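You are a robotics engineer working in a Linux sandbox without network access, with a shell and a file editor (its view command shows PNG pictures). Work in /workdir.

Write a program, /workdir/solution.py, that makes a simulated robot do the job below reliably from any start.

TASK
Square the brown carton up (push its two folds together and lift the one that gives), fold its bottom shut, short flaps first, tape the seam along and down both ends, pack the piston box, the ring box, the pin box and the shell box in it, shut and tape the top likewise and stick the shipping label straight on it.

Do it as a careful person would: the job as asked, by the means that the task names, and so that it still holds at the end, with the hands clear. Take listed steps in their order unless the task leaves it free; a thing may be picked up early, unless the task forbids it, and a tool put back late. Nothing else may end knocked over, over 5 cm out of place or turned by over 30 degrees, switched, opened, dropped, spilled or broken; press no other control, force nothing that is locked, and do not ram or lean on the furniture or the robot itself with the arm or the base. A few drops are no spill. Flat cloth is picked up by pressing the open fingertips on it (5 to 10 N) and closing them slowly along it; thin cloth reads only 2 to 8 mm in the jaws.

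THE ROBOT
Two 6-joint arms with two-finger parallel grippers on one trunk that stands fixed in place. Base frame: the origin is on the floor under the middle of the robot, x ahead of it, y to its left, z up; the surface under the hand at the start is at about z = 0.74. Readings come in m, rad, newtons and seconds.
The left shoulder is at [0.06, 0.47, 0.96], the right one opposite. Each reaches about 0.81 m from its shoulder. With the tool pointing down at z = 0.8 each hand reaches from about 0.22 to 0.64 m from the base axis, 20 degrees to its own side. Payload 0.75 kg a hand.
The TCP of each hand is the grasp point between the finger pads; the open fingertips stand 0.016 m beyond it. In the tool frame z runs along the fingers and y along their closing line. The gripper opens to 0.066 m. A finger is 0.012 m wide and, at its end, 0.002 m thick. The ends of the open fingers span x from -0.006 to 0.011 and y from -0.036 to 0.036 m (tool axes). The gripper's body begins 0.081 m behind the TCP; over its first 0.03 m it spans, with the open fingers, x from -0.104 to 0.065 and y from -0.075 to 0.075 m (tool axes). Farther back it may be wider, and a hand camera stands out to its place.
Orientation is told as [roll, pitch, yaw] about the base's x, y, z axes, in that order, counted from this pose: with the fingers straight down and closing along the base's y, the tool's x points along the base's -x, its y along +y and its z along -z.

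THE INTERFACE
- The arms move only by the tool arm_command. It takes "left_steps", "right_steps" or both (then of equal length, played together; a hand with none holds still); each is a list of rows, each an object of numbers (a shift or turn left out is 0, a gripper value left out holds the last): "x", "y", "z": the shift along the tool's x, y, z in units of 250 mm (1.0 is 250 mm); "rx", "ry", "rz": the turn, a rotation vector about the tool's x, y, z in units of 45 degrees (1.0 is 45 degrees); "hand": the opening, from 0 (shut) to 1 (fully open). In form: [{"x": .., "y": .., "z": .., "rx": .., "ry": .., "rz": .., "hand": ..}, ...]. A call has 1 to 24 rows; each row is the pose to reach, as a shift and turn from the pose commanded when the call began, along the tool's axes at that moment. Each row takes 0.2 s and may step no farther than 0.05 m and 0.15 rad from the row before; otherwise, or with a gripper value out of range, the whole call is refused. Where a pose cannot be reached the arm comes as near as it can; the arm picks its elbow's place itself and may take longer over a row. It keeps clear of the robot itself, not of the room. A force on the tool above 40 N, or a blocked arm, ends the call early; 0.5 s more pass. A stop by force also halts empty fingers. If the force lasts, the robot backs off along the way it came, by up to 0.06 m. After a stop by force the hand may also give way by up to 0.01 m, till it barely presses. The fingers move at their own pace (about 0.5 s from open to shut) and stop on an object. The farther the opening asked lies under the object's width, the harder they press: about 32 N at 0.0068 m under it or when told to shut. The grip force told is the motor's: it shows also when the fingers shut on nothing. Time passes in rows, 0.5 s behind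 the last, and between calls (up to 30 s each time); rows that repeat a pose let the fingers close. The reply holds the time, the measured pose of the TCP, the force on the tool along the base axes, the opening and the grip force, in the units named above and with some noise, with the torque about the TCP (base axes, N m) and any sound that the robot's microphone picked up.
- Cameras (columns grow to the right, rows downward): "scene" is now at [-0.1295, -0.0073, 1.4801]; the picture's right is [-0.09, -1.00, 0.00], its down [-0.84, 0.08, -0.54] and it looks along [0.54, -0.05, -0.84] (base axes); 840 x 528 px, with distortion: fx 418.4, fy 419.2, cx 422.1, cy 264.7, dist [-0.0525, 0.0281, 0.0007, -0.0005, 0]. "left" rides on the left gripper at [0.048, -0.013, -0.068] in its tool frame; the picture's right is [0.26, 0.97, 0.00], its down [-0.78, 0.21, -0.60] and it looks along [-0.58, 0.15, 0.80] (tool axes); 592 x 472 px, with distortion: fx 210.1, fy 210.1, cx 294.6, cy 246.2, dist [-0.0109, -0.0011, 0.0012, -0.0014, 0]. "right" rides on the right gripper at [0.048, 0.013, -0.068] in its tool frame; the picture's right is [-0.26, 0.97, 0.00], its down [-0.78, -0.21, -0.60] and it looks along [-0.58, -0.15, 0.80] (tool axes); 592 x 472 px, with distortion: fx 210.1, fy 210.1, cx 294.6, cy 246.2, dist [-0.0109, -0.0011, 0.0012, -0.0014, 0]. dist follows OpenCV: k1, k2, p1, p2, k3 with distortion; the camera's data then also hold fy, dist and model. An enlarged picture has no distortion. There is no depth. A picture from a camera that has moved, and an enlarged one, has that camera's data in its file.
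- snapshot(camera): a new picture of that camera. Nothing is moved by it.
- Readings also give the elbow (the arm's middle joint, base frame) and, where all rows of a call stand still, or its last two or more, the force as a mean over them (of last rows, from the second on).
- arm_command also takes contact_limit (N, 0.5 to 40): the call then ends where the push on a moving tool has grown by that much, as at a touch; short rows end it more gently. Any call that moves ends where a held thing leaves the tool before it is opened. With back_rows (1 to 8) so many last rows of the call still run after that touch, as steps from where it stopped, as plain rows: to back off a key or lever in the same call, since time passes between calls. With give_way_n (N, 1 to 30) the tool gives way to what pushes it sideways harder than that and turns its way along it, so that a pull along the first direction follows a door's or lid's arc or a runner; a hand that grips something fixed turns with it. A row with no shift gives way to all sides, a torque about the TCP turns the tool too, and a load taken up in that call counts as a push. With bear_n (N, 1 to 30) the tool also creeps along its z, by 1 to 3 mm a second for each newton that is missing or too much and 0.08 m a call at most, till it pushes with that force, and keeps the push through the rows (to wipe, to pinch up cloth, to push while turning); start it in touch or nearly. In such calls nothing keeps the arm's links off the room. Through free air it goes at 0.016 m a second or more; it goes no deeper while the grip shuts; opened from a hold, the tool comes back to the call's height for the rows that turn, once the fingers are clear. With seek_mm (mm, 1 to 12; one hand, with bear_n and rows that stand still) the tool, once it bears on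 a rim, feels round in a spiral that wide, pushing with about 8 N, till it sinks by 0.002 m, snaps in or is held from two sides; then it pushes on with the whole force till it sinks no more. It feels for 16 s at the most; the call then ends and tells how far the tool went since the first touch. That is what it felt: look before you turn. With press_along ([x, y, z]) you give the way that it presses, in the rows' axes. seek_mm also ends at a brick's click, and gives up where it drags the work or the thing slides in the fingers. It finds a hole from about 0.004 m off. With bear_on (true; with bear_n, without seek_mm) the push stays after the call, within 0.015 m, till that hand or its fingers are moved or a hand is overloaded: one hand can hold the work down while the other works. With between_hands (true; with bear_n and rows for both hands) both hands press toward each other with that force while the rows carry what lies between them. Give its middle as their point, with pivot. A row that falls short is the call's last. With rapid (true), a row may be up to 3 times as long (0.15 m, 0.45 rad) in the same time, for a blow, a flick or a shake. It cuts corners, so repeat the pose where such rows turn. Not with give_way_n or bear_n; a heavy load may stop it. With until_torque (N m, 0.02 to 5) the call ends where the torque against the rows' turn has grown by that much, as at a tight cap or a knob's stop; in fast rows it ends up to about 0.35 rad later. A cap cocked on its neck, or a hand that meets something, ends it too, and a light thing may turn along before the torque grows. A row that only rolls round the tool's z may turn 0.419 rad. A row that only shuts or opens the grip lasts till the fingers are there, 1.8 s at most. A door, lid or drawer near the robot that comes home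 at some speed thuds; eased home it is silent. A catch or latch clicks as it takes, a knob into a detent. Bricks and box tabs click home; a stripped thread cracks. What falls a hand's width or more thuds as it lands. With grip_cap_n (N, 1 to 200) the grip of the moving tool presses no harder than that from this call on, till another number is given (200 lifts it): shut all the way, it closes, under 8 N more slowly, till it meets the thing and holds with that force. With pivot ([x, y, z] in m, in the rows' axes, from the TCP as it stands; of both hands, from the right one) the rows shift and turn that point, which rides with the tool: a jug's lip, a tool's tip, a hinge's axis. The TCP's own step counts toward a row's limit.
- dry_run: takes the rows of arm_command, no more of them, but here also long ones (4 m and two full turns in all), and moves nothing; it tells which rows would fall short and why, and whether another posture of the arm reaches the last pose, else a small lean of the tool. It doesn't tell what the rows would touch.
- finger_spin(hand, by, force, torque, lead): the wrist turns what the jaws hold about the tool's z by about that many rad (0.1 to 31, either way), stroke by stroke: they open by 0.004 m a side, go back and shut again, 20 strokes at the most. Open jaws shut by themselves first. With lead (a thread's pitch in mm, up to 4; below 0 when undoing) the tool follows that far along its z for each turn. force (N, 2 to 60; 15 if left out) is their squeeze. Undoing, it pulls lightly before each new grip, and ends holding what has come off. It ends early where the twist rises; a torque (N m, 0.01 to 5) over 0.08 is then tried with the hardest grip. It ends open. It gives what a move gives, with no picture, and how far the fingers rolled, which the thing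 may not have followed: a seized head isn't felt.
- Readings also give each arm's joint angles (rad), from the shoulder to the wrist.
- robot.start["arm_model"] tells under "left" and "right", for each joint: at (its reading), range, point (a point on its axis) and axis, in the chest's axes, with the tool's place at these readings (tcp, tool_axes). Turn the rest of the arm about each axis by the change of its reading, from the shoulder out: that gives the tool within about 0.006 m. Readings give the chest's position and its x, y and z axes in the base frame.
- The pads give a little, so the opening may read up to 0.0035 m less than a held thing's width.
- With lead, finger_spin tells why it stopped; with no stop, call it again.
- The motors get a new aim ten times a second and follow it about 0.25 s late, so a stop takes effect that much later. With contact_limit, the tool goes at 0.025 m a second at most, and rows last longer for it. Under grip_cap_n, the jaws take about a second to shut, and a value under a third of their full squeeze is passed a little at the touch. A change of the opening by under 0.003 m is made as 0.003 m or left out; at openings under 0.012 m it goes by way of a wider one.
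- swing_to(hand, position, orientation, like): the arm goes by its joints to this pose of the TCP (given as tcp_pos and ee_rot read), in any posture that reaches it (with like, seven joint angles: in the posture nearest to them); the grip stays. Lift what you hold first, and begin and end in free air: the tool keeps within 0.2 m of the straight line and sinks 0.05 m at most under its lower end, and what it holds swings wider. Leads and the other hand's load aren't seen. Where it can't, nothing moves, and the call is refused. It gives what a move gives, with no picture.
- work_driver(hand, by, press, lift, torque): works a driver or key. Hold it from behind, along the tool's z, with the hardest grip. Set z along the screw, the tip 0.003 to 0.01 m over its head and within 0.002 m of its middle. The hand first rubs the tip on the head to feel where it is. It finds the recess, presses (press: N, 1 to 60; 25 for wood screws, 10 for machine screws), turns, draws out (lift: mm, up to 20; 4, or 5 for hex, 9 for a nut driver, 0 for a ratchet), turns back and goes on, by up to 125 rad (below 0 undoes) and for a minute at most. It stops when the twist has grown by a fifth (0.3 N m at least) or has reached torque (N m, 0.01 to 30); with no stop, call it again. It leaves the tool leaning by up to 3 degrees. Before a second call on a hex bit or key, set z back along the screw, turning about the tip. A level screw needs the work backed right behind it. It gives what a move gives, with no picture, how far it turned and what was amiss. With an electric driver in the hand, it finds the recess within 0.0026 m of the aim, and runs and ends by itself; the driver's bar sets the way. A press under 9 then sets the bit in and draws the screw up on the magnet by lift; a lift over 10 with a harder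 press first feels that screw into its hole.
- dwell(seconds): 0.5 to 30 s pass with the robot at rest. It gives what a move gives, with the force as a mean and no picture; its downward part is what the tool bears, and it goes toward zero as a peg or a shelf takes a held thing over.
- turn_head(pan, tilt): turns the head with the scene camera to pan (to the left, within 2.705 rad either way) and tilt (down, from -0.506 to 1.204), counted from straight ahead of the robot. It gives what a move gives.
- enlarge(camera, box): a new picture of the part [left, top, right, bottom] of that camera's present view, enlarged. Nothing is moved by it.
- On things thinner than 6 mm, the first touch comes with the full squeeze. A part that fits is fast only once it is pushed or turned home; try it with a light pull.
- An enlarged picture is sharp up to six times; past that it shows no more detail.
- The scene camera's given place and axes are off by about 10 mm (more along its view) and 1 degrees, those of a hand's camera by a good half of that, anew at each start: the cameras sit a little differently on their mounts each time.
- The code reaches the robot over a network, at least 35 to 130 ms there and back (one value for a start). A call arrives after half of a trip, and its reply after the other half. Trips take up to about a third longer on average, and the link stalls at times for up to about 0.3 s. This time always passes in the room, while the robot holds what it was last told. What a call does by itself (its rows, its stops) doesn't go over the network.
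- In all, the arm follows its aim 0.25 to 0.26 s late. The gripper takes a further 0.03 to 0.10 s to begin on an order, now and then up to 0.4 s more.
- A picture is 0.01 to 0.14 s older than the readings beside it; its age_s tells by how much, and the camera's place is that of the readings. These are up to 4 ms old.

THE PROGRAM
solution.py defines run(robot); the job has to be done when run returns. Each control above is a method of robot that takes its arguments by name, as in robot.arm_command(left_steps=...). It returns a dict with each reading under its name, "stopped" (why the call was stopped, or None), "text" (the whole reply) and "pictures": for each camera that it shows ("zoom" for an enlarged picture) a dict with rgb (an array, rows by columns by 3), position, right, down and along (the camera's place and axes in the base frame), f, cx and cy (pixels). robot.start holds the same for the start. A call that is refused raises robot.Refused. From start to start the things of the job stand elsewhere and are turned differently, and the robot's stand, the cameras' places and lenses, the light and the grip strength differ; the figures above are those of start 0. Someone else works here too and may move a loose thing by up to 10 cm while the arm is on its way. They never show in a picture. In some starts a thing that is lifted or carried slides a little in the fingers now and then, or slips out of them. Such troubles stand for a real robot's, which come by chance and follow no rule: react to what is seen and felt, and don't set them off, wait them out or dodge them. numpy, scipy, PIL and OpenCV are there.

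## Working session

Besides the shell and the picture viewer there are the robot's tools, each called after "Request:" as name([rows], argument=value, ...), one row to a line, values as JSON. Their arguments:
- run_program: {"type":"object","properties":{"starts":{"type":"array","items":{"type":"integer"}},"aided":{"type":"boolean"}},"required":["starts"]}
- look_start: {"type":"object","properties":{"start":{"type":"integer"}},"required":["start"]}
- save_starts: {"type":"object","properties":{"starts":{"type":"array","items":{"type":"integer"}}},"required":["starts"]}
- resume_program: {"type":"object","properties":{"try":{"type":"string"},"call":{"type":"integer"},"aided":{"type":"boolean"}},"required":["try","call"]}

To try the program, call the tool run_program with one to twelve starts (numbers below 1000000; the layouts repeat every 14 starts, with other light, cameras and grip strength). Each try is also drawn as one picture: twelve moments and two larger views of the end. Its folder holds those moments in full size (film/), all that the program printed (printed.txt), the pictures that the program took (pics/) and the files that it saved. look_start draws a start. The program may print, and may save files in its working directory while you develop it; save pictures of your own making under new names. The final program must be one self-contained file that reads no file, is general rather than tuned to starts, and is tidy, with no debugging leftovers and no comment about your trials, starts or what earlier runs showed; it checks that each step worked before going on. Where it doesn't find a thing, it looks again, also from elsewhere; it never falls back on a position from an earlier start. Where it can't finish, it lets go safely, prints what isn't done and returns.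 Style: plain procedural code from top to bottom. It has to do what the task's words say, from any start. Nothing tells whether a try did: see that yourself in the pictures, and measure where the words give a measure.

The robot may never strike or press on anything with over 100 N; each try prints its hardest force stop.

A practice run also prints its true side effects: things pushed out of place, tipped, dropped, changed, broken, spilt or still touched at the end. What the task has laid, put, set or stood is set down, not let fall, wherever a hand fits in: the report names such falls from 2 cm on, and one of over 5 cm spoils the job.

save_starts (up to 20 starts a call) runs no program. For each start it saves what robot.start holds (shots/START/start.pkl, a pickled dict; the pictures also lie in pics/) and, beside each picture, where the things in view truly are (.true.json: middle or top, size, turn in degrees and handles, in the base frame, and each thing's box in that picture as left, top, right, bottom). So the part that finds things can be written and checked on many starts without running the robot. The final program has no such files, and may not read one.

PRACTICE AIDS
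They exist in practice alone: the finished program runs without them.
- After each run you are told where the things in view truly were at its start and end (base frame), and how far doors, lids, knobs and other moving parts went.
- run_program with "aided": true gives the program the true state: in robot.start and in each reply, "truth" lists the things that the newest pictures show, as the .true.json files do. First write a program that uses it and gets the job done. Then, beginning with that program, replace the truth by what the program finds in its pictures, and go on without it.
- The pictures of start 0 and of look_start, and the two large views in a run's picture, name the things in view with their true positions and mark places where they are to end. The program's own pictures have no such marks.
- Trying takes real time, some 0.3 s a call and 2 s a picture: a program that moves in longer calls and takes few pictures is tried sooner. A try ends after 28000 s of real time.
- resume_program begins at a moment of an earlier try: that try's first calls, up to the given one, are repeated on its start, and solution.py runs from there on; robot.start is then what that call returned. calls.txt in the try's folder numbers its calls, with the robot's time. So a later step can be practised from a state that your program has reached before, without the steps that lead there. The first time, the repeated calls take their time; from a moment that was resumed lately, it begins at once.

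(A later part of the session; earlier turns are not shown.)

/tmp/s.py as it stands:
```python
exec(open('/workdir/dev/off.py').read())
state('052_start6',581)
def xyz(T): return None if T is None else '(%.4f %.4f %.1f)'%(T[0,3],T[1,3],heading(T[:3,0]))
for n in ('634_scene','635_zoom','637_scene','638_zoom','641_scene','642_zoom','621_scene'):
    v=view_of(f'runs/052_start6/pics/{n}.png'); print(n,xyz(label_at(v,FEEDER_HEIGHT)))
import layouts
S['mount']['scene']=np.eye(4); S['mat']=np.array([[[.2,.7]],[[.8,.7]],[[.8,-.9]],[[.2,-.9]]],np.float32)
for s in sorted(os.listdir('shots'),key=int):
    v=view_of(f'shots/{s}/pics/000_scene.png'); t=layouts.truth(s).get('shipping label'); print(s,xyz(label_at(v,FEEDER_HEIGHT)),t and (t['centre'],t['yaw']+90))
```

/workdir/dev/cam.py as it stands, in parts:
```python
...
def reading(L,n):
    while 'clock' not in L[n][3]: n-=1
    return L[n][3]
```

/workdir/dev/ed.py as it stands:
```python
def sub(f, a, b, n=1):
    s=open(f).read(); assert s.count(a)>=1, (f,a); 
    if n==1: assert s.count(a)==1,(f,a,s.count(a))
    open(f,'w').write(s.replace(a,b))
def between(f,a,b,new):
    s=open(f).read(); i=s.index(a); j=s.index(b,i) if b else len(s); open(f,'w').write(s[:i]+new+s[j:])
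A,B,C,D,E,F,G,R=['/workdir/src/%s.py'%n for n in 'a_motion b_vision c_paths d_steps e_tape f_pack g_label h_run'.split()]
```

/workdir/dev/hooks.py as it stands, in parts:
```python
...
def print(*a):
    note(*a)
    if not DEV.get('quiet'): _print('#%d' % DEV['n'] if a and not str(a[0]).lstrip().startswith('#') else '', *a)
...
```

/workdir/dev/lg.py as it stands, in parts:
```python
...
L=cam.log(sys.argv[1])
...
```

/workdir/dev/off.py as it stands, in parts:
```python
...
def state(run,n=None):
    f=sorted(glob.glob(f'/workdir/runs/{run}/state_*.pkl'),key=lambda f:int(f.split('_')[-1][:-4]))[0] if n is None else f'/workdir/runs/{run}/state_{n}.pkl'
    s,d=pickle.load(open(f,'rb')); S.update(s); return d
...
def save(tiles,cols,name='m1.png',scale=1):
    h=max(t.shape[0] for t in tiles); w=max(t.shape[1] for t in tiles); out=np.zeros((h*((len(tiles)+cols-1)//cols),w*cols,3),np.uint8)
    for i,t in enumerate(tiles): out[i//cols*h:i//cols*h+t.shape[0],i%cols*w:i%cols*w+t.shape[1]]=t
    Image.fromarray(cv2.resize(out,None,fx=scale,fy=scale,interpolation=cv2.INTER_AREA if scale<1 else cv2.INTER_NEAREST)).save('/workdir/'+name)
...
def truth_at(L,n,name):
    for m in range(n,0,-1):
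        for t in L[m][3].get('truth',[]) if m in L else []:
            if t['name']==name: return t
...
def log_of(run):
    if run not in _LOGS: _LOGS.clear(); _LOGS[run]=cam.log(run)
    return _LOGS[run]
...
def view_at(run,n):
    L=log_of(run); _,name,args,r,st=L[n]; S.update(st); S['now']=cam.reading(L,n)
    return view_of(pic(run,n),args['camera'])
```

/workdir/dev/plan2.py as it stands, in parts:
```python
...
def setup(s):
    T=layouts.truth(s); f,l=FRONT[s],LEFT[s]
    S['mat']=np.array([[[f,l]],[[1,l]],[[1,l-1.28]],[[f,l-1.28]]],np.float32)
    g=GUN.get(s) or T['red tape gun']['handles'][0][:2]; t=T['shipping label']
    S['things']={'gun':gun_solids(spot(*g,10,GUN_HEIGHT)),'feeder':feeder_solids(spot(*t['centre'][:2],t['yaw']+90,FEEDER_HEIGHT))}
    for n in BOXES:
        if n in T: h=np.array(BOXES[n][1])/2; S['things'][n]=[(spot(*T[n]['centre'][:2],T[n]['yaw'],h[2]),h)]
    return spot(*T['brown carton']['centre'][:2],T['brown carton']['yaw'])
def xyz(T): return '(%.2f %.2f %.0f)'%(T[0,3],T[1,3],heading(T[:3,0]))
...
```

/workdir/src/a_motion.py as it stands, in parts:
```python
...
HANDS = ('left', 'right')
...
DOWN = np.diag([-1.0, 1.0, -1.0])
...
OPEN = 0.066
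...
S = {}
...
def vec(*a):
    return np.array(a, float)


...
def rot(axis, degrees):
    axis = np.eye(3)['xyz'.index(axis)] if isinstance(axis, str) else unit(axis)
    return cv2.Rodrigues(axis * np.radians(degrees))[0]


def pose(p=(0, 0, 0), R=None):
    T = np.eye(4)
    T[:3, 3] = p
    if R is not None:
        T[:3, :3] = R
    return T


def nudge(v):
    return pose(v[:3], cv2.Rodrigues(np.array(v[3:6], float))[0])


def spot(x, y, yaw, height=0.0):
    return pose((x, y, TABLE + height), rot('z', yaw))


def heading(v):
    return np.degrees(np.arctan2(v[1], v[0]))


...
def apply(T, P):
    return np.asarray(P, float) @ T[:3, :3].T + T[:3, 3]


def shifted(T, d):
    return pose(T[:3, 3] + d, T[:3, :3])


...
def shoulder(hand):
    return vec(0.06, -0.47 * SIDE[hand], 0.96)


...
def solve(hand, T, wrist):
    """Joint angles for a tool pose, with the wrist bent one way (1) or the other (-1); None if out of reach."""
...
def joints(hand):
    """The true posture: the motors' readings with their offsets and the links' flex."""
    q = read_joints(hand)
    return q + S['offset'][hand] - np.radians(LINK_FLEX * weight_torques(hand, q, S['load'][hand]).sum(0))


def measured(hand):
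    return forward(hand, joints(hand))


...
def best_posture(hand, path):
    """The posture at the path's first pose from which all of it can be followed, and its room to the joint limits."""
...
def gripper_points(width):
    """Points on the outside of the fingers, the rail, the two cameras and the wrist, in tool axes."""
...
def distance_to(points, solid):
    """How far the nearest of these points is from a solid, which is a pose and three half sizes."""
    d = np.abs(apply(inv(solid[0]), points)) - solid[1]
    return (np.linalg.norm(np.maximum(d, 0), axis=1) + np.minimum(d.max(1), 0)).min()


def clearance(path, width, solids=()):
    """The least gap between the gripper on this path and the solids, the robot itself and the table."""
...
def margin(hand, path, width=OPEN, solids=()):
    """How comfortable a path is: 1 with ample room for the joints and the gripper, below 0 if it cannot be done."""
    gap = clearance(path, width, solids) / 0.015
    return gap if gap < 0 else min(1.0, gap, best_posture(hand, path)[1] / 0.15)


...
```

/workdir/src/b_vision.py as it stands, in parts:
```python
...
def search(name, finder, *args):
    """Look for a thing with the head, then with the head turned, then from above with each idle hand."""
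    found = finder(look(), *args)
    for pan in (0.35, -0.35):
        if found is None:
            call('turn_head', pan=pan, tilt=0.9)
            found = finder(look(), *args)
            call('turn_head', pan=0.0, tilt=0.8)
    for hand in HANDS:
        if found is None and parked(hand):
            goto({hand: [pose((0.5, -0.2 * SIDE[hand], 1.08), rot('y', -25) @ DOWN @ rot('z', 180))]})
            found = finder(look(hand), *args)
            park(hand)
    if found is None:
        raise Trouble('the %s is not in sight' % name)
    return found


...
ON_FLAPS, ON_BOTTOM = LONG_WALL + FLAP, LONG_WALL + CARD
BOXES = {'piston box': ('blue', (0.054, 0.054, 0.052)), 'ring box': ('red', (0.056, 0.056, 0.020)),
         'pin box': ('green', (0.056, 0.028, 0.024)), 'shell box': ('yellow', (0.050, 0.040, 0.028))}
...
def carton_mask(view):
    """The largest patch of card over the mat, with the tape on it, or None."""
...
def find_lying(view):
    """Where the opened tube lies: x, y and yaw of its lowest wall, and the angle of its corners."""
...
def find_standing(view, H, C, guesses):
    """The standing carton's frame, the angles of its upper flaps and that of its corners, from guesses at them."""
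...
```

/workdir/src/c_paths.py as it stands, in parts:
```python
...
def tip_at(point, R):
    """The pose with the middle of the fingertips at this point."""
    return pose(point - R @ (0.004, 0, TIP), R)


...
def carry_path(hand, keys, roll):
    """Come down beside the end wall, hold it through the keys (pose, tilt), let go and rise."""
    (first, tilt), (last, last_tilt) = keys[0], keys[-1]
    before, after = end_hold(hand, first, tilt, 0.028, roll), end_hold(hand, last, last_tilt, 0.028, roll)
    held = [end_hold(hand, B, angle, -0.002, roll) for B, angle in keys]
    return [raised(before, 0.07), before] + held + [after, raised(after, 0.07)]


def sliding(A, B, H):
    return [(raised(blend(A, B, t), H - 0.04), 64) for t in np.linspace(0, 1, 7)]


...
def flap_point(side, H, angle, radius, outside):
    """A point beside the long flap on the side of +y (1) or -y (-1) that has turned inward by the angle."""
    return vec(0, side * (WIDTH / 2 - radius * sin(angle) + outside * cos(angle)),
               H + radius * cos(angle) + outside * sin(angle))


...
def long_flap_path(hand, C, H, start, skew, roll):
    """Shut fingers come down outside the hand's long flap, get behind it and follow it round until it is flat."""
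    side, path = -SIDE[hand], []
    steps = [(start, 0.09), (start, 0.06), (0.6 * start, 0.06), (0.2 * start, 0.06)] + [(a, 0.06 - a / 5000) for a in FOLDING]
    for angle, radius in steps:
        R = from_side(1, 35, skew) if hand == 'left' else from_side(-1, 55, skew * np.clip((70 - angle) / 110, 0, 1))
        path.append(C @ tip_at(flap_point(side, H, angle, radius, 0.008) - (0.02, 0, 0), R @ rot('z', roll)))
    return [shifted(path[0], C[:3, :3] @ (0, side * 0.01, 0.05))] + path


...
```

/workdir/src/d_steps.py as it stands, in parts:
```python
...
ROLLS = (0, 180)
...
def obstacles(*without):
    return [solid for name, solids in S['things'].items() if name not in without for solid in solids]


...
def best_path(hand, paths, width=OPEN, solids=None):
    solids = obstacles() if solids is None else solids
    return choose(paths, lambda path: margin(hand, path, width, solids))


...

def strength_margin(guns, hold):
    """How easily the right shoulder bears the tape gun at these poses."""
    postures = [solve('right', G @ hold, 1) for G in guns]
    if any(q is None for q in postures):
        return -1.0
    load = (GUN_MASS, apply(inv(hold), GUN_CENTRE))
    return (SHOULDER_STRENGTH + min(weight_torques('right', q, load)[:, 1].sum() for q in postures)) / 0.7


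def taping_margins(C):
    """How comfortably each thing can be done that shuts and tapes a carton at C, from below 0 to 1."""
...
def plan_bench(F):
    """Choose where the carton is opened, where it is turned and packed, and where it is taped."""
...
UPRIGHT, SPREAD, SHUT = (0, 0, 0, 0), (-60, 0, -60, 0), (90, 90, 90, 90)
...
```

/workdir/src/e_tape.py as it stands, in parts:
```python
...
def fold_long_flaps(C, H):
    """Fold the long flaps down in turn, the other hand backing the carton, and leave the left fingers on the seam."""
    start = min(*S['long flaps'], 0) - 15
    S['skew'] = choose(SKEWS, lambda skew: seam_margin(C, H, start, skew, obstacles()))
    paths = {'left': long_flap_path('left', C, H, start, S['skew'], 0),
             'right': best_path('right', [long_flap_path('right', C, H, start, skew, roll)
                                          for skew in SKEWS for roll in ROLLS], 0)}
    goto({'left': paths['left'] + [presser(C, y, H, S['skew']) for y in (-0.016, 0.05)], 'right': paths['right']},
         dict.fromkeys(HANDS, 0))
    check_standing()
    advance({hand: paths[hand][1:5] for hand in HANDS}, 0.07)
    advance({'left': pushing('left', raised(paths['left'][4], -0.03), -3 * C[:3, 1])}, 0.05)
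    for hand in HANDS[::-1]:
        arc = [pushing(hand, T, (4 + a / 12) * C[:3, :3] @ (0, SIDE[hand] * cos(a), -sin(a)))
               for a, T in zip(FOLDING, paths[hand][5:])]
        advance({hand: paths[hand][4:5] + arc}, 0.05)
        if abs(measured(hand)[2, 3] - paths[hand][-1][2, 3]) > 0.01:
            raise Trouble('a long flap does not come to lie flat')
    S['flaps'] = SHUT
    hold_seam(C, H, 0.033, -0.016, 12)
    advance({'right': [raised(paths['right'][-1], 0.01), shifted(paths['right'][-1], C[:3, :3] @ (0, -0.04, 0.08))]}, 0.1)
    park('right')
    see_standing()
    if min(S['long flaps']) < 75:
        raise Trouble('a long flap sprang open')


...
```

```bash
cd /workdir && cat > dev/t1.py <<'EOF'
exec(open('/workdir/dev/off.py').read())
run='064_start22'; state(run,507); L=log_of(run)
print(L[543][3]['text'][-600:])
for n in (542,543):
    S.update(L[n][4]); S['now']=cam.reading(L,n)
    M=measured('right'); q=joints('right'); print(n,L[n][1],M[:3,3],q, 'clear',clearance([M],0),'aim',S['aim']['right'][:3,3],clearance([S['aim']['right']],0), S['now']['right_elbow'])
    P=apply(M,gripper_points(0)); print(P[P[:,0].argmin()],gripper_points(0)[P[:,0].argmin()], 'wrist',M[:3,3]-0.2*M[:3,2])
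# the rows
n=542; S['now']=cam.reading(L,n)
T0=pose(S['now']['right_tcp_pos'],Rotation.from_euler('xyz',S['now']['right_ee_rot']).as_matrix()@DOWN)
for r in L[543][2]['right_steps']:
    T=T0@nudge(np.r_[[r[k]*0.25 for k in 'xyz'],[r[k]*np.pi/4 for k in ('rx','ry','rz')]])
    P=apply(T,gripper_points(0)); q=solve('right',T,1)
    print(T[:3,3],T[:3,2],'clear %.3f'%clearance([T],0),P[P[:,0].argmin()],gripper_points(0)[P[:,0].argmin()],q)
print(S['taping'][:3,3],heading(S['taping'][:3,0]))
print(grep if 0 else '')
EOF
python dev/t1.py; grep -rn "meet the robot" runs/*/printed.txt | cut -c1-220 | head -20
```

```text
1, 2.4]
right_wrist_torque: [-0.09, -0.05, -0.09]
right_opening: 0.0
right_grasp_force: 23.1
right_joint angles: [1.484, -0.056, 0.0, 2.56, -0.71, 0.899, 2.381]
right_elbow: [0.0639, -0.4271, 1.2631]
right hand out of reach, approached as far as the arm can: row 4 (row 4: the arm would meet the robot's body; short by 0.004 m and 0.0 rad)
left joints allow a turn about the tool's z of: [4.538, -1.396]
right joints allow a turn about the tool's z of: [0.698, -5.411]
chest position: [0.0, -0.0001, 0.9599]
chest axes: [[1.0, 0.0, 0.0], [0.0, 1.0, 0.0], [0.0, 0.0, 1.0]]
head pan, tilt: [0.0, 0.799]
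542 enlarge [ 0.179 -0.289  0.904] [ 1.524 -0.215  2.509 -0.651  1.138  2.231] clear 0.018974555046373992 aim [ 0.179 -0.29   0.903] 0.017657953555869493 [0.0601, -0.4789, 1.2662]
[ 0.014 -0.273  1.072] [ 0.035 -0.04  -0.23 ] wrist [ 0.07  -0.251  1.067]
543 arm_command [ 0.186 -0.283  0.858] [ 1.49  -0.048  2.55  -0.745  0.958  2.371] clear 0.012961254280414482 aim [ 0.238 -0.248  0.915] 0.05895228579343339 [0.0639, -0.4271, 1.2631]
[ 0.022 -0.269  1.026] [ 0.035 -0.04  -0.23 ] wrist [ 0.078 -0.246  1.022]
[ 0.174 -0.283  0.884] [ 0.501 -0.153 -0.852] clear 0.021 [ 0.018 -0.274  1.061] [ 0.035 -0.04  -0.23 ] [ 1.505 -0.182  2.534 -0.637  1.029  2.277]
[ 0.176 -0.282  0.872] [ 0.5   -0.154 -0.852] clear 0.018 [ 0.019 -0.273  1.048] [ 0.035 -0.04  -0.23 ] [ 1.496 -0.136  2.545 -0.66   0.981  2.312]
[ 0.178 -0.281  0.86 ] [ 0.499 -0.155 -0.853] clear 0.006 [ 0.021 -0.271  1.036] [ 0.035 -0.04  -0.23 ] [ 1.488 -0.088  2.554 -0.687  0.934  2.351]
[ 0.18  -0.28   0.847] [ 0.497 -0.157 -0.853] clear 0.005 [ 0.023 -0.27   1.024] [ 0.035 -0.04  -0.23 ] [ 1.479 -0.038  2.561 -0.716  0.889  2.392]
[ 0.188 -0.27   0.849] [ 0.499 -0.148 -0.854] clear 0.013 [ 0.032 -0.262  1.025] [ 0.035 -0.04  -0.23 ] [ 1.447 -0.02   2.528 -0.73   0.879  2.365]
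[ 0.197 -0.264  0.849] [ 0.501 -0.146 -0.853] clear 0.013 [ 0.04  -0.256  1.025] [ 0.035 -0.04  -0.23 ] [ 1.416 -0.002  2.504 -0.743  0.871  2.344]
[ 0.205 -0.258  0.849] [ 0.502 -0.145 -0.853] clear 0.016 [ 0.048 -0.25   1.025] [ 0.035 -0.04  -0.23 ] [ 1.387  0.017  2.479 -0.754  0.863  2.323]
[ 0.207 -0.255  0.867] [ 0.505 -0.133 -0.853] clear 0.033 [ 0.049 -0.25   1.042] [ 0.035 -0.04  -0.23 ] [ 1.381 -0.042  2.461 -0.724  0.907  2.274]
[ 0.21  -0.254  0.879] [ 0.507 -0.131 -0.852] clear 0.043 [ 0.051 -0.249  1.054] [ 0.035 -0.04  -0.23 ] [ 1.374 -0.076  2.442 -0.702  0.943  2.227]
[ 0.212 -0.252  0.892] [ 0.508 -0.129 -0.851] clear 0.052 [ 0.053 -0.248  1.067] [ 0.035 -0.04  -0.23 ] [ 1.368 -0.107  2.421 -0.684  0.978  2.182]
[ 0.22  -0.245  0.901] [ 0.525 -0.082 -0.847] clear 0.056 [ 0.06  -0.255  1.074] [ 0.035 -0.04  -0.23 ] [ 1.347 -0.135  2.413 -0.707  0.954  2.1  ]
[ 0.227 -0.24   0.91 ] [ 0.536 -0.044 -0.843] clear 0.061 [ 0.067 -0.261  1.082] [ 0.035 -0.04  -0.23 ] [ 1.324 -0.161  2.404 -0.72   0.935  2.015]
[ 0.235 -0.235  0.92 ] [ 0.545 -0.005 -0.839] clear 0.066 [ 0.075 -0.268  1.09 ] [ 0.035 -0.04  -0.23 ] [ 1.299 -0.186  2.393 -0.728  0.912  1.925]
[ 0.335 -0.21   0.74 ] -52.0

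runs/033_start6/printed.txt:15:  #229 left hand out of reach, approached as far as the arm can: row 7 (row 7: the arm would meet the robot's body; short by 0.005 m and 0.017 rad)
runs/033_start6/printed.txt:19:  #231 left hand out of reach, approached as far as the arm can: row 1 (row 1: the arm would meet the robot's body; short by 0.007 m and 0.0 rad)
runs/035_start6/printed.txt:1:vertical down [0.12  0.1   0.852] left hand would fall short: row 1 (row 1: the arm would meet the robot's body; short by 0.003 m and 0.0 rad; no clear posture reaches the last pose from her
runs/035_start6/printed.txt:2:vertical back [0.195 0.1   0.8  ] left hand would fall short: row 1 (row 1: the arm would meet the robot's body; short by 0.004 m and 0.0 rad; no clear posture reaches the last pose from her
runs/035_start6/printed.txt:3:vertical back, d405 toward robot [0.226 0.1   0.79 ] left hand would fall short: row 1 (row 1: the arm would meet the robot's body; short by 0.004 m and 0.0 rad; no clear posture reaches the
runs/035_start6/printed.txt:4:level roll 0 [ 0.1  -0.05  0.9 ] left hand would fall short: row 1 (row 1: the arm would meet the robot's body; short by 0.004 m and 0.0 rad; no clear posture reaches the last pose from here
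runs/035_start6/printed.txt:5:level roll 90 [ 0.1   -0.05   0.911] left hand would fall short: row 1 (row 1: the arm would meet the robot's body; short by 0.003 m and 0.0 rad; no clear posture reaches the last pose from 
runs/035_start6/printed.txt:6:level roll 170 [ 0.1  -0.05  0.95] left hand would fall short: row 1 (row 1: the arm would meet the robot's body; short by 0.003 m and 0.0 rad; no clear posture reaches the last pose from he
runs/035_start6/printed.txt:7:level roll -90 [ 0.1   -0.05   0.911] left hand would fall short: row 1 (row 1: the arm would meet the robot's body; short by 0.003 m and 0.0 rad; no clear posture reaches the last pose from
runs/051_start6/printed.txt:3:  #521 fold_long_flaps: right hand out of reach, approached as far as the arm can: row 4 (row 4: the arm would meet the robot's body; short by 0.013 m and 0.0 rad)
runs/051_start6/printed.txt:4:  #522 fold_long_flaps: right hand out of reach, approached as far as the arm can: row 16 (row 16: the arm would meet the robot's body; short by 0.003 m and 0.0 rad)
runs/064_start22/printed.txt:4:   #543 fold_long_flaps: right hand out of reach, approached as far as the arm can: row 4 (row 4: the arm would meet the robot's body; short by 0.004 m and 0.0 rad)
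runs/064_start22/printed.txt:7:   #596 fold_long_flaps: right hand out of reach, approached as far as the arm can: row 4 (row 4: the arm would meet the robot's body; short by 0.003 m and 0.0 rad)
runs/064_start22/printed.txt:10:   #649 fold_long_flaps: right hand out of reach, approached as far as the arm can: row 4 (row 4: the arm would meet the robot's body; short by 0.006 m and 0.0 rad)
runs/064_start22/printed.txt:13:   #702 fold_long_flaps: right hand out of reach, approached as far as the arm can: row 4 (row 4: the arm would meet the robot's body; short by 0.004 m and 0.0 rad)
runs/064_start36/printed.txt:4:   #540 fold_long_flaps: right hand out of reach, approached as far as the arm can: row 4 (row 4: the arm would meet the robot's body; short by 0.008 m and 0.0 rad)
runs/064_start36/printed.txt:6:   #591 fold_long_flaps: right hand out of reach, approached as far as the arm can: row 4 (row 4: the arm would meet the robot's body; short by 0.008 m and 0.0 rad)
runs/064_start36/printed.txt:8:   #642 fold_long_flaps: right hand out of reach, approached as far as the arm can: row 4 (row 4: the arm would meet the robot's body; short by 0.007 m and 0.0 rad)
runs/064_start36/printed.txt:10:   #693 fold_long_flaps: right hand out of reach, approached as far as the arm can: row 4 (row 4: the arm would meet the robot's body; short by 0.005 m and 0.0 rad)
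```

```bash
cd /workdir && cat dev/plan2.py dev/plan3.py | head -70
```

```text
"""offline: plan all 14 layouts from the truth"""
exec(open('/workdir/dev/off.py').read())
import layouts
state('036_start6')
FRONT={0:.284,1:.221,2:.277,3:.214,4:.237,5:.238,6:.221,7:.245,8:.222,9:.215,10:.253,11:.263,12:.221,13:.215}
LEFT={0:.521,1:.576,2:.525,3:.373,4:.476,5:.482,6:.568,7:.589,8:.488,9:.583,10:.583,11:.66,12:.664,13:.63}
GUN={0:(.39,-.519),2:(.39,-.519),4:(.34,-.569),6:(.34,-.469),10:(.39,-.469),12:(.34,-.369)}
def setup(s):
    T=layouts.truth(s); f,l=FRONT[s],LEFT[s]
    S['mat']=np.array([[[f,l]],[[1,l]],[[1,l-1.28]],[[f,l-1.28]]],np.float32)
    g=GUN.get(s) or T['red tape gun']['handles'][0][:2]; t=T['shipping label']
    S['things']={'gun':gun_solids(spot(*g,10,GUN_HEIGHT)),'feeder':feeder_solids(spot(*t['centre'][:2],t['yaw']+90,FEEDER_HEIGHT))}
    for n in BOXES:
        if n in T: h=np.array(BOXES[n][1])/2; S['things'][n]=[(spot(*T[n]['centre'][:2],T[n]['yaw'],h[2]),h)]
    return spot(*T['brown carton']['centre'][:2],T['brown carton']['yaw'])
def xyz(T): return '(%.2f %.2f %.0f)'%(T[0,3],T[1,3],heading(T[:3,0]))
if __name__=='__main__':
  for s in map(int,sys.argv[1:] or range(14)):
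    F=setup(s); t0=time.time()
    try:
        plan_bench(F); print(s,'tape',xyz(S['taping']),'%.2f'%taping_margin(S['taping']),'pack',xyz(S['packing']),'open',xyz(S['opening']),'%.0fs'%(time.time()-t0),end=' ')
        zones=work_zones(F)
        for k in range(9):
            names=[n for n in BOXES if n in S['things'] and in_the_way(n,zones)]
            if not names: break
            names.sort(key=lambda name: np.linalg.norm(S['things'][name][0][0][:3, 3] - shoulder('left')))
            hand,hold,w,T=shifting_plan(names[0],zones,[flat_solid(F)]); S['things'][names[0]]=[(T,S['things'][names[0]][0][1])]
            print('| %s %s t%.0f (%.2f %.2f)'%(names[0][:4],hand[0],np.degrees(np.arccos(-hold[2,2])),*T[:2,3]),end=' ')
        print('%.0fs'%(time.time()-t0),end=' ')
        goal=blend(F,S['opening'],min(1.0,1.0/np.linalg.norm(turn_between(F,S['opening'])+1e-9)))
        M=lambda h,ps,w=OPEN:max(margin(h,p,w,obstacles()) for p in ps)
        P,C,O=S['packing'],S['taping'],S['opening']
        r={'drag':[M(h,[dragging_path(h,F,goal,r) for r in (0,180,90,270)],0) for h in HANDS],'open':[best_posture(h,opening_paths(O)[h])[1]/.15 for h in HANDS]}
        for n,keys in dict(stand=standing_up(shifted(O,(0,.02,0)),P),slb=sliding(P,C,ON_FLAPS),slt=sliding(P,C,ON_BOTTOM),flipA=turning_over(P,P,1),flipB=turning_over(P,P,-1)).items(): r[n]=[M(h,[carry_path(h,keys,x) for x in ROLLS]) for h in HANDS]
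        r['short']=[min(M(h,[short_flap_path(h,P,H,x) for x in ROLLS]) for H in (ON_FLAPS,ON_BOTTOM)) for h in HANDS]
        for side in (1,-1): r['spread%d'%side]=[M(h,[spreading_path(h,P,ON_BOTTOM,side*SIDE[h],x) for x in ROLLS],0) for h in HANDS]
        r['longR']=[M('right',[long_flap_path('right',C,H,a,0,x) for x in ROLLS],0) for H,a in ((ON_FLAPS,-20),(ON_BOTTOM,-65))]
        print('\n    weak',{k:np.round(v,1).tolist() for k,v in r.items() if min(v)<.6},'skew',pressing_skew(C,ON_FLAPS,-20),pressing_skew(C,ON_BOTTOM,-65))
    except Trouble as e: print(s,'TROUBLE',e)
exec(open('/workdir/dev/plan2.py').read().split("if __name__")[0])
for s in map(int,sys.argv[1:]):
    F=setup(s); t0=time.time()
    try:
        plan_bench(F); print(s,'tape',xyz(S['taping']),'open',xyz(S['opening']),'%.0fs'%(time.time()-t0),end=' ')
        zones=work_zones(F)
        for k in range(9):
            names=[n for n in BOXES if n in S['things'] and in_the_way(n,zones)]
            if not names: break
            name=min(names, key=lambda name: left_reach(S['things'][name][0][0][:3, 3]))
            hand,hold,w,T=shifting_plan(name,zones,[flat_solid(F)]); S['things'][name]=[(T,S['things'][name][0][1])]
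            print('| %s %s t%.0f (%.2f %.2f)'%(name[:4],hand[0],np.degrees(np.arccos(-hold[2,2])),*T[:2,3]),end=' ')
        Cc=S['packing']; carton = (raised(Cc, ON_FLAPS / 2), vec(END, WIDTH / 2 + FLAP, ON_FLAPS / 2))
        print('nohold',[n for n in BOXES if n in S['things'] and packing_hold(n,obstacles(n)+[carton]) is None],'%.0fs'%(time.time()-t0),flush=True)
    except Trouble as e: print(s,'TROUBLE',e)
```

```bash
cd /workdir && cat > /tmp/p.py <<'EOF'
exec(open('/workdir/dev/ed.py').read())
sub(C,"""        path.append(C @ tip_at(flap_point(side, H, angle, radius, 0.008) - (0.02, 0, 0), R @ rot('z', roll)))
""","""        along = -0.02 if hand == 'left' else np.interp(angle, (-85, -15), (0.025, -0.02))
        path.append(C @ tip_at(flap_point(side, H, angle, radius, 0.008) + (along, 0, 0), R @ rot('z', roll)))
""")
sub(D,"""        for hand in HANDS:
            yield max(margin(hand, carry_path(hand, sliding(C, C, H)[:1], roll), OPEN, solids) for roll in ROLLS)
""","""        yield max(margin('right', path, 0, solids) for path in near_flap_paths(shifted(C, (-0.012, 0, 0)), H, start - 8))
        for hand in HANDS:
            yield max(margin(hand, carry_path(hand, sliding(C, C, H)[:1], roll), OPEN, solids) for roll in ROLLS)
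""")
sub(D,"""def strength_margin(guns, hold):""","""def near_flap_paths(C, H, start):
    return [long_flap_path('right', C, H, start, skew, roll) for skew in SKEWS for roll in ROLLS]


def strength_margin(guns, hold):""")
sub(E,"""             'right': best_path('right', [long_flap_path('right', C, H, start, skew, roll)
                                          for skew in SKEWS for roll in ROLLS], 0)}""","""             'right': best_path('right', near_flap_paths(C, H, start), 0)}""")
EOF
python /tmp/p.py; cat > dev/t1.py <<'EOF'
exec(open('/workdir/dev/plan2.py').read().split("if __name__")[0])
for s in map(int,sys.argv[1:]):
    F=setup(s); t0=time.time()
    try:
        plan_bench(F); C=S['taping']; p=best_path('right',near_flap_paths(C,ON_BOTTOM,-88),0,obstacles(*BOXES))
        print(s,'tape',xyz(C),'%.0fs'%(time.time()-t0),'clear %.3f'%clearance(p,0),np.round(list(taping_margins(C)),1),flush=True)
    except Trouble as e: print(s,'TROUBLE',e)
EOF
(python dev/t1.py 0 1 2 3 4 5 6 > /tmp/a.txt & python dev/t1.py 7 8 9 10 11 12 13 > /tmp/b.txt; wait); cat /tmp/a.txt /tmp/b.txt; grep -h plan runs/06[234]*/notes.txt | cut -c1-90 | awk '{print $8,$9,$10}' | tr '\n' ' '
```

```text
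0 tape (0.40 -0.15 -49) 16s clear 0.028 [1.  1.4 2.5 0.9 1.  1.  1.  1.  1.  1.  0.8 1.  1.  1.  1.  1.  1. ]
1 tape (0.34 -0.18 -55) 23s clear 0.013 [1.2 2.2 1.5 1.1 1.  1.  1.  1.  1.  1.  1.  1.  1.  1.  0.9 1.  1. ]
2 tape (0.40 -0.15 -49) 23s clear 0.028 [1.2 1.  2.5 0.9 1.  1.  1.  1.  1.  1.  0.8 1.  1.  1.  1.  1.  1. ]
3 tape (0.37 -0.15 -46) 0s clear 0.015 [2.3 1.9 4.  1.4 1.  1.  1.  1.  1.  1.  1.3 1.  1.  1.  1.  1.  1. ]
4 tape (0.37 -0.15 -46) 0s clear 0.015 [1.5 1.6 3.2 1.4 1.  1.  1.  1.  1.  1.  1.3 1.  1.  1.  1.  1.  1. ]
5 tape (0.35 -0.15 -49) 42s clear 0.021 [1.  0.9 3.3 1.  1.  1.  1.  1.  1.  1.  1.  1.  1.  1.  1.  1.  1. ]
6 tape (0.35 -0.17 -52) 3s clear 0.017 [1.7 1.  1.5 1.  1.  1.  1.  1.  1.  1.  1.  1.  1.  1.  1.  1.  1. ]
7 tape (0.37 -0.15 -46) 0s clear 0.015 [1.3 2.6 1.6 1.4 1.  1.  1.  1.  1.  1.  1.3 1.  1.  1.  1.  1.  1. ]
8 tape (0.34 -0.18 -55) 16s clear 0.013 [1.2 0.9 2.4 1.1 1.  1.  1.  1.  1.  1.  1.  1.  1.  1.  0.9 1.  1. ]
9 tape (0.35 -0.15 -49) 66s clear 0.021 [1.8 5.1 0.9 1.  1.  1.  1.  1.  1.  1.  1.  1.  1.  1.  1.  1.  1. ]
10 tape (0.37 -0.15 -46) 0s clear 0.015 [1.  1.4 1.7 1.4 1.  1.  1.  1.  1.  1.  1.3 1.  1.  1.  1.  1.  1. ]
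11 tape (0.37 -0.15 -49) 30s clear 0.015 [0.7 4.4 0.7 1.  1.  1.  1.  1.  1.  1.  0.9 1.  1.  1.  1.  1.  0.9]
12 tape (0.35 -0.12 -43) 40s clear 0.027 [1.5 2.7 0.6 1.  1.  1.  1.  1.  1.  1.  0.9 1.  1.  1.  1.  0.7 1. ]
13 tape (0.35 -0.15 -49) 41s clear 0.021 [1.8 1.4 0.9 1.  1.  1.  1.  1.  1.  1.  1.  1.  1.  1.  1.  1.  1. ]
(0.395 -0.150 -49) (0.365 -0.150 -46) (0.365 -0.135 -46) (0.380 -0.150 -49) (0.350 -0.120 -43) (0.350 -0.150 -49) (0.350 -0.180 -52) (0.395 -0.150 -49) (0.395 -0.150 -49) (0.365 -0.150 -46) (0.350 -0.150 -49) (0.350 -0.180 -52) (0.365 -0.135 -46) (0.365 -0.150 -46) (0.350 -0.180 -52) (0.395 -0.150 -49) (0.365 -0.150 -46) (0.350 -0.180 -52) (0.335 -0.210 -52) (0.365 -0.150 -46) (0.335 -0.195 -55) (0.350 -0.120 -43) (0.350 -0.150 -49) 
```

```bash
cd /workdir && cat > dev/t1.py <<'EOF'
exec(open('/workdir/dev/plan2.py').read().split("if __name__")[0])
setup(8)
slab=(pose((-0.325, 0, 0.536)), vec(0.5, 1.0, 0.3)); sh=(pose(shoulder('right')), vec(0.09, 0.1, 0.13))
for C in (spot(.335,-.18,-55),spot(.335,-.21,-52),spot(.365,-.15,-46)):
  for skew in SKEWS:
    for roll in ROLLS:
        p=long_flap_path('right',C,ON_BOTTOM,-88,skew,roll); P=[apply(T,gripper_points(0)) for T in p]
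        room=best_posture('right',p)[1]
        if room>0: print(xyz(C),skew,roll,'slab',np.round([distance_to(x,slab)*1000 for x in P[:5]]),'sh %.3f'%distance_to(np.vstack(P),sh),'room %.2f'%room)
EOF
python dev/t1.py
```

```text
(0.34 -0.18 -55) 20 0 slab [57. 19. 33. 59. 85.] sh -0.014 room 0.03
(0.34 -0.18 -55) 20 180 slab [57. 23. 37. 62. 87.] sh -0.013 room 0.05
(0.34 -0.18 -55) 35 0 slab [57. 20. 35. 60. 85.] sh -0.006 room 0.14
(0.34 -0.18 -55) 35 180 slab [58. 24. 37. 63. 87.] sh -0.006 room 0.14
(0.34 -0.18 -55) 48 0 slab [57. 19. 33. 59. 86.] sh 0.005 room 0.23
(0.34 -0.18 -55) 48 180 slab [57. 23. 37. 62. 87.] sh 0.006 room 0.23
(0.34 -0.18 -55) 56 0 slab [56. 19. 33. 59. 85.] sh 0.013 room 0.29
(0.34 -0.18 -55) 56 180 slab [57. 23. 37. 62. 87.] sh 0.010 room 0.29
(0.34 -0.21 -52) 35 0 slab [60. 24. 36. 62. 86.] sh -0.026 room 0.00
(0.34 -0.21 -52) 35 180 slab [61. 28. 37. 65. 89.] sh -0.020 room 0.02
(0.34 -0.21 -52) 48 0 slab [60. 23. 36. 61. 87.] sh -0.028 room 0.09
(0.34 -0.21 -52) 48 180 slab [61. 27. 37. 65. 89.] sh -0.027 room 0.10
(0.34 -0.21 -52) 56 0 slab [60. 23. 35. 61. 86.] sh -0.014 room 0.15
(0.34 -0.21 -52) 56 180 slab [61. 27. 37. 64. 89.] sh -0.016 room 0.16
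(0.36 -0.15 -46) 20 0 slab [84. 37. 36. 72. 97.] sh -0.021 room 0.08
(0.36 -0.15 -46) 20 180 slab [88. 38. 38. 73. 98.] sh -0.017 room 0.11
(0.36 -0.15 -46) 35 0 slab [85. 37. 36. 72. 97.] sh 0.014 room 0.16
(0.36 -0.15 -46) 35 180 slab [88. 38. 38. 73. 98.] sh 0.015 room 0.18
(0.36 -0.15 -46) 48 0 slab [85. 37. 36. 72. 97.] sh 0.015 room 0.25
(0.36 -0.15 -46) 48 180 slab [88. 38. 39. 73. 98.] sh 0.019 room 0.26
(0.36 -0.15 -46) 56 0 slab [85. 37. 36. 72. 97.] sh 0.026 room 0.31
(0.36 -0.15 -46) 56 180 slab [88. 38. 38. 73. 98.] sh 0.026 room 0.32
```

```bash
cd /workdir && cat dev/lg.py; grep -n -B3 -A3 "still lies" runs/064_start36/notes.txt runs/064_start40/notes.txt; cat > dev/t1.py <<'EOF'
exec(open('/workdir/dev/off.py').read())
tiles=[]
for run,a,b in (('064_start36',238,258),('064_start40',186,206)):
    state(run); L=log_of(run)
    for n in range(a,b):
        _,nm,args,r,st=L[n]
        t=next((t for t in r.get('truth',[]) if t['name']=='brown carton'),None)
        print(n,nm,{k:(len(v) if k.endswith('steps') else v) for k,v in args.items()},t and (t['centre'],t['yaw'],t.get('tilt')),[ (x['name'][-9:],round(x['now'])) for x in r.get('truth',[]) if 'wall' in x['name'] and 'now' in x][:2])
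        if nm=='enlarge': tiles.append(view_at(run,n)['rgb'])
print(len(tiles)); save(tiles,5,scale=0.35)
EOF
python dev/t1.py
```

```text
#!/usr/bin/env python3
"""lg.py run first last : tip positions, lag and force per call"""
exec(open('/workdir/dev/off.py').read())
L=cam.log(sys.argv[1])
for n in range(int(sys.argv[2]),int(sys.argv[3])+1):
    if n not in L or 'clock' not in L[n][3]: continue
    _,name,args,r,st=L[n]; S.update(st); S['now']=r
    out=[]
    for h in HANDS:
        if h+'_steps' in args or len(sys.argv)>4:
            M=measured(h); out.append('%s tip %s lag %s F %s o%.0f'%(h[0],np.round((apply(M,(0,0,TIP))-(0,0,TABLE))*1000).astype(int),np.round((S['aim'][h][:3,3]-M[:3,3])*1000).astype(int),np.round(r[h+'_wrist_force']).astype(int),r[h+'_opening']*1000))
    print(n,' | '.join(out),'STOP' if r.get('stopped') else '')
runs/064_start36/notes.txt-4-MARK 213 square_up  t=356
runs/064_start36/notes.txt-5-#240 =  [0.424, 0.024, 0.742] -90.0 0
runs/064_start36/notes.txt-6-MARK 240 stand_up  t=408
runs/064_start36/notes.txt:7:stand up: the carton still lies
runs/064_start36/notes.txt-8-#260 =  [0.31, 0.022, 0.866] -89.0 90
runs/064_start36/notes.txt-9-MARK 260 shut_and_tape  t=432
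runs/064_start36/notes.txt-10-  #268 fold_short_flaps STOPPED: stopped in row 1 (right hand): the held thing left the tool; the commanded pose is now the
--
runs/064_start40/notes.txt-4-MARK 161 square_up  t=306
runs/064_start40/notes.txt-5-#188 = bw=98 [0.424, 0.144, 0.742] -89.0 0
runs/064_start40/notes.txt-6-MARK 188 stand_up  t=361
runs/064_start40/notes.txt:7:stand up: the carton still lies
runs/064_start40/notes.txt-8-#208 =  [0.305, 0.02, 0.866] -91.0 90
runs/064_start40/notes.txt-9-MARK 208 shut_and_tape  t=384
runs/064_start40/notes.txt-10-  #265 roll: heard: rip, rip, rip
238 arm_command {'left_steps': 11, 'right_steps': 11} ([0.424, 0.024, 0.742], -90.0, 0) []
239 snapshot {'camera': 'scene'} ([0.424, 0.024, 0.742], -90.0, 0) []
240 enlarge {'camera': 'scene', 'box': [295, 215, 539, 403]} ([0.424, 0.024, 0.742], -90.0, 0) []
241 snapshot {'camera': 'scene'} ([0.424, 0.024, 0.742], -90.0, 0) []
242 enlarge {'camera': 'scene', 'box': [295, 215, 539, 403]} ([0.424, 0.024, 0.742], -90.0, 0) []
243 snapshot {'camera': 'scene'} ([0.424, 0.024, 0.742], -90.0, 0) []
244 enlarge {'camera': 'scene', 'box': [295, 215, 539, 403]} ([0.424, 0.024, 0.742], -90.0, 0) []
245 arm_command {'left_steps': 23, 'right_steps': 23} ([0.424, 0.024, 0.742], -90.0, 0) [('left wall', 83), ('ight wall', 83)]
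246 snapshot {'camera': 'scene'} ([0.424, 0.024, 0.742], -90.0, 0) [('left wall', 83), ('ight wall', 83)]
247 enlarge {'camera': 'scene', 'box': [295, 215, 539, 402]} ([0.424, 0.024, 0.742], -90.0, 0) [('left wall', 83), ('ight wall', 83)]
248 arm_command {'left_steps': 4, 'right_steps': 4} ([0.424, 0.024, 0.742], -90.0, 0) [('left wall', 83), ('ight wall', 83)]
249 arm_command {'left_steps': 5, 'right_steps': 5} ([0.429, 0.014, 0.742], -90.0, 0) [('left wall', 90), ('ight wall', 90)]
250 arm_command {'left_steps': 24, 'right_steps': 24} ([0.317, 0.021, 0.877], -90.0, 79) [('left wall', 90), ('ight wall', 90)]
251 arm_command {'left_steps': 3, 'right_steps': 3} ([0.311, 0.022, 0.879], -90.0, 89) [('left wall', 90), ('ight wall', 90)]
252 arm_command {'left_steps': 7, 'right_steps': 7} ([0.31, 0.022, 0.866], -89.0, 90) [('ight wall', 89), ('left wall', 89)]
253 arm_command {'left_steps': 4, 'right_steps': 4} ([0.31, 0.022, 0.866], -89.0, 90) [('ight wall', 89), ('left wall', 89)]
254 arm_command {'left_steps': 10, 'right_steps': 10} ([0.31, 0.022, 0.866], -89.0, 90) []
255 snapshot {'camera': 'scene'} ([0.31, 0.022, 0.866], -89.0, 90) []
256 enlarge {'camera': 'scene', 'box': [290, 210, 530, 395]} ([0.31, 0.022, 0.866], -89.0, 90) []
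257 snapshot {'camera': 'scene'} ([0.31, 0.022, 0.866], -89.0, 90) []
186 arm_command {'left_steps': 12, 'right_steps': 12} ([0.424, 0.144, 0.742], -89.0, 0) [('back wall', 98)]
187 snapshot {'camera': 'scene'} ([0.424, 0.144, 0.742], -89.0, 0) [('back wall', 98)]
188 enlarge {'camera': 'scene', 'box': [254, 209, 482, 385]} ([0.424, 0.144, 0.742], -89.0, 0) [('back wall', 98)]
189 snapshot {'camera': 'scene'} ([0.424, 0.144, 0.742], -89.0, 0) [('back wall', 98)]
190 enlarge {'camera': 'scene', 'box': [254, 209, 482, 385]} ([0.424, 0.144, 0.742], -89.0, 0) [('back wall', 98)]
191 snapshot {'camera': 'scene'} ([0.424, 0.144, 0.742], -89.0, 0) [('back wall', 98)]
192 enlarge {'camera': 'scene', 'box': [254, 209, 482, 385]} ([0.424, 0.144, 0.742], -89.0, 0) [('back wall', 98)]
193 arm_command {'left_steps': 15, 'right_steps': 15} ([0.424, 0.144, 0.742], -89.0, 0) [('left wall', 82), ('ight wall', 82)]
194 snapshot {'camera': 'scene'} ([0.424, 0.144, 0.742], -89.0, 0) [('left wall', 82), ('ight wall', 82)]
195 enlarge {'camera': 'scene', 'box': [254, 209, 482, 385]} ([0.424, 0.144, 0.742], -89.0, 0) [('left wall', 82), ('ight wall', 82)]
196 arm_command {'left_steps': 4, 'right_steps': 4} ([0.424, 0.144, 0.742], -89.0, 0) [('ight wall', 82), ('left wall', 82)]
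197 arm_command {'left_steps': 5, 'right_steps': 5} ([0.429, 0.135, 0.742], -90.0, 0) [('left wall', 90), ('ight wall', 90)]
198 arm_command {'left_steps': 24, 'right_steps': 24} ([0.311, 0.032, 0.877], -91.0, 79) [('left wall', 92), ('ight wall', 92)]
199 arm_command {'left_steps': 3, 'right_steps': 3} ([0.304, 0.02, 0.877], -91.0, 89) [('left wall', 92), ('ight wall', 92)]
200 arm_command {'left_steps': 7, 'right_steps': 7} ([0.305, 0.02, 0.866], -91.0, 90) [('ight wall', 91), ('left wall', 91)]
201 arm_command {'left_steps': 4, 'right_steps': 4} ([0.305, 0.02, 0.866], -91.0, 90) [('left wall', 91), ('ight wall', 91)]
202 arm_command {'left_steps': 10, 'right_steps': 10} ([0.305, 0.02, 0.866], -91.0, 90) []
203 snapshot {'camera': 'scene'} ([0.305, 0.02, 0.866], -91.0, 90) []
204 enlarge {'camera': 'scene', 'box': [296, 206, 525, 382]} ([0.305, 0.02, 0.866], -91.0, 90) []
205 snapshot {'camera': 'scene'} ([0.305, 0.02, 0.866], -91.0, 90) []
10
```

```bash
cd /workdir && cat > dev/t1.py <<'EOF'
exec(open('/workdir/dev/off.py').read())
carton_view=lambda view:(view,carton_mask(view))
_bf=best_fit; Q=[]
def best_fit(*a,**k):
    r=_bf(*a,**k); Q.append(r); return r
for run in sys.argv[1:]:
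    marks=[l.split() for l in open(f'/workdir/runs/{run}/notes.txt') if l.startswith('MARK')]
    ks=[i for i,m in enumerate(marks) if m[2]=='stand_up']
    if not ks or ks[0]+1>=len(marks): continue
    a,b=int(marks[ks[0]][1]),int(marks[ks[0]+1][1]); state(run,a); L=log_of(run); out=[]
    zs=[n for n in range(a,b+1) if L[n][1]=='enlarge']
    for n in (zs[1],zs[3],zs[-2],zs[-1]):
        v=view_at(run,n); t=truth_at(L,n,'brown carton'); Q.clear()
        find_lying(v); find_standing(v,ON_FLAPS,S['packing'],[UPRIGHT])
        out.append('%s %.2f/%.2f'%('S' if t.get('tilt',0)>45 else 'L',Q[0][1],Q[1][1]) if len(Q)==2 else 'nomask')
    print(run,' | '.join(out),flush=True)
EOF
R=($(ls runs | grep -E '^06[234]')); (python dev/t1.py ${R[@]:0:12} > /tmp/a.txt &  python dev/t1.py ${R[@]:12} > /tmp/b.txt; wait); cat /tmp/a.txt /tmp/b.txt
```

```text
062_start14 L 0.98/0.74 | L 0.99/0.59 | S 0.43/0.80 | S 0.50/0.80
062_start21 L 0.89/0.48 | L 0.90/0.54 | S 0.57/0.83 | S 0.59/0.84
062_start23 L 1.00/0.61 | L 0.98/0.77 | S 0.36/0.96 | S 0.38/0.95
062_start25 L 1.00/0.64 | L 0.99/0.71 | S 0.58/1.00 | S 0.58/1.00
062_start26 L 1.00/0.46 | L 0.99/0.69 | S 0.49/0.99 | S 0.49/0.99
062_start27 L 0.99/0.68 | L 0.99/0.58 | S 0.34/0.87 | S 0.35/0.85
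062_start29 L 1.00/0.63 | L 0.99/0.61 | S 0.35/0.95 | S 0.37/0.95
063_start14 L 0.99/0.76 | L 0.99/0.58 | S 0.46/0.87 | S 0.47/0.85
063_start16 L 1.00/0.68 | L 0.99/0.73 | S 0.50/0.99 | S 0.63/1.00
063_start18 L 0.98/0.63 | L 0.99/0.60 | S 0.40/1.00 | S 0.60/1.00
063_start19 L 0.94/0.70 | L 0.96/0.64 | S 0.57/0.84 | S 0.59/0.84
063_start20 L 1.00/0.61 | L 0.97/0.59 | S 0.33/0.90 | S 0.33/0.89
063_start23 L 0.99/0.59 | L 0.99/0.57 | S 0.38/0.96 | S 0.36/0.97
063_start24 L 0.99/0.58 | L 1.00/0.60 | S 0.38/1.00 | S 0.38/1.00
063_start29 L 1.00/0.63 | L 1.00/0.61 | S 0.35/0.96 | S 0.36/0.95
064_start16 L 0.99/0.69 | L 1.00/0.64 | S 0.51/0.97 | S 0.50/0.96
064_start17 L 0.87/0.45 | L 0.88/0.46 | S 0.47/0.93 | S 0.51/0.93
064_start20 L 0.99/0.63 | L 0.99/0.61 | S 0.33/0.88 | S 0.35/0.83
064_start22 L 1.00/0.61 | L 1.00/0.70 | S 0.43/0.99 | S 0.45/0.99
064_start31 L 0.89/0.48 | L 0.88/0.53 | S 0.37/0.94 | S 0.36/0.95
064_start36 L 1.00/0.61 | L 1.00/0.58 | S 0.60/1.00 | S 0.57/1.00
064_start40 L 1.00/0.59 | L 1.00/0.57 | S 0.43/0.97 | S 0.53/0.99
064_start41 L 0.99/0.70 | L 0.99/0.65 | S 0.43/0.96 | S 0.38/0.87
```

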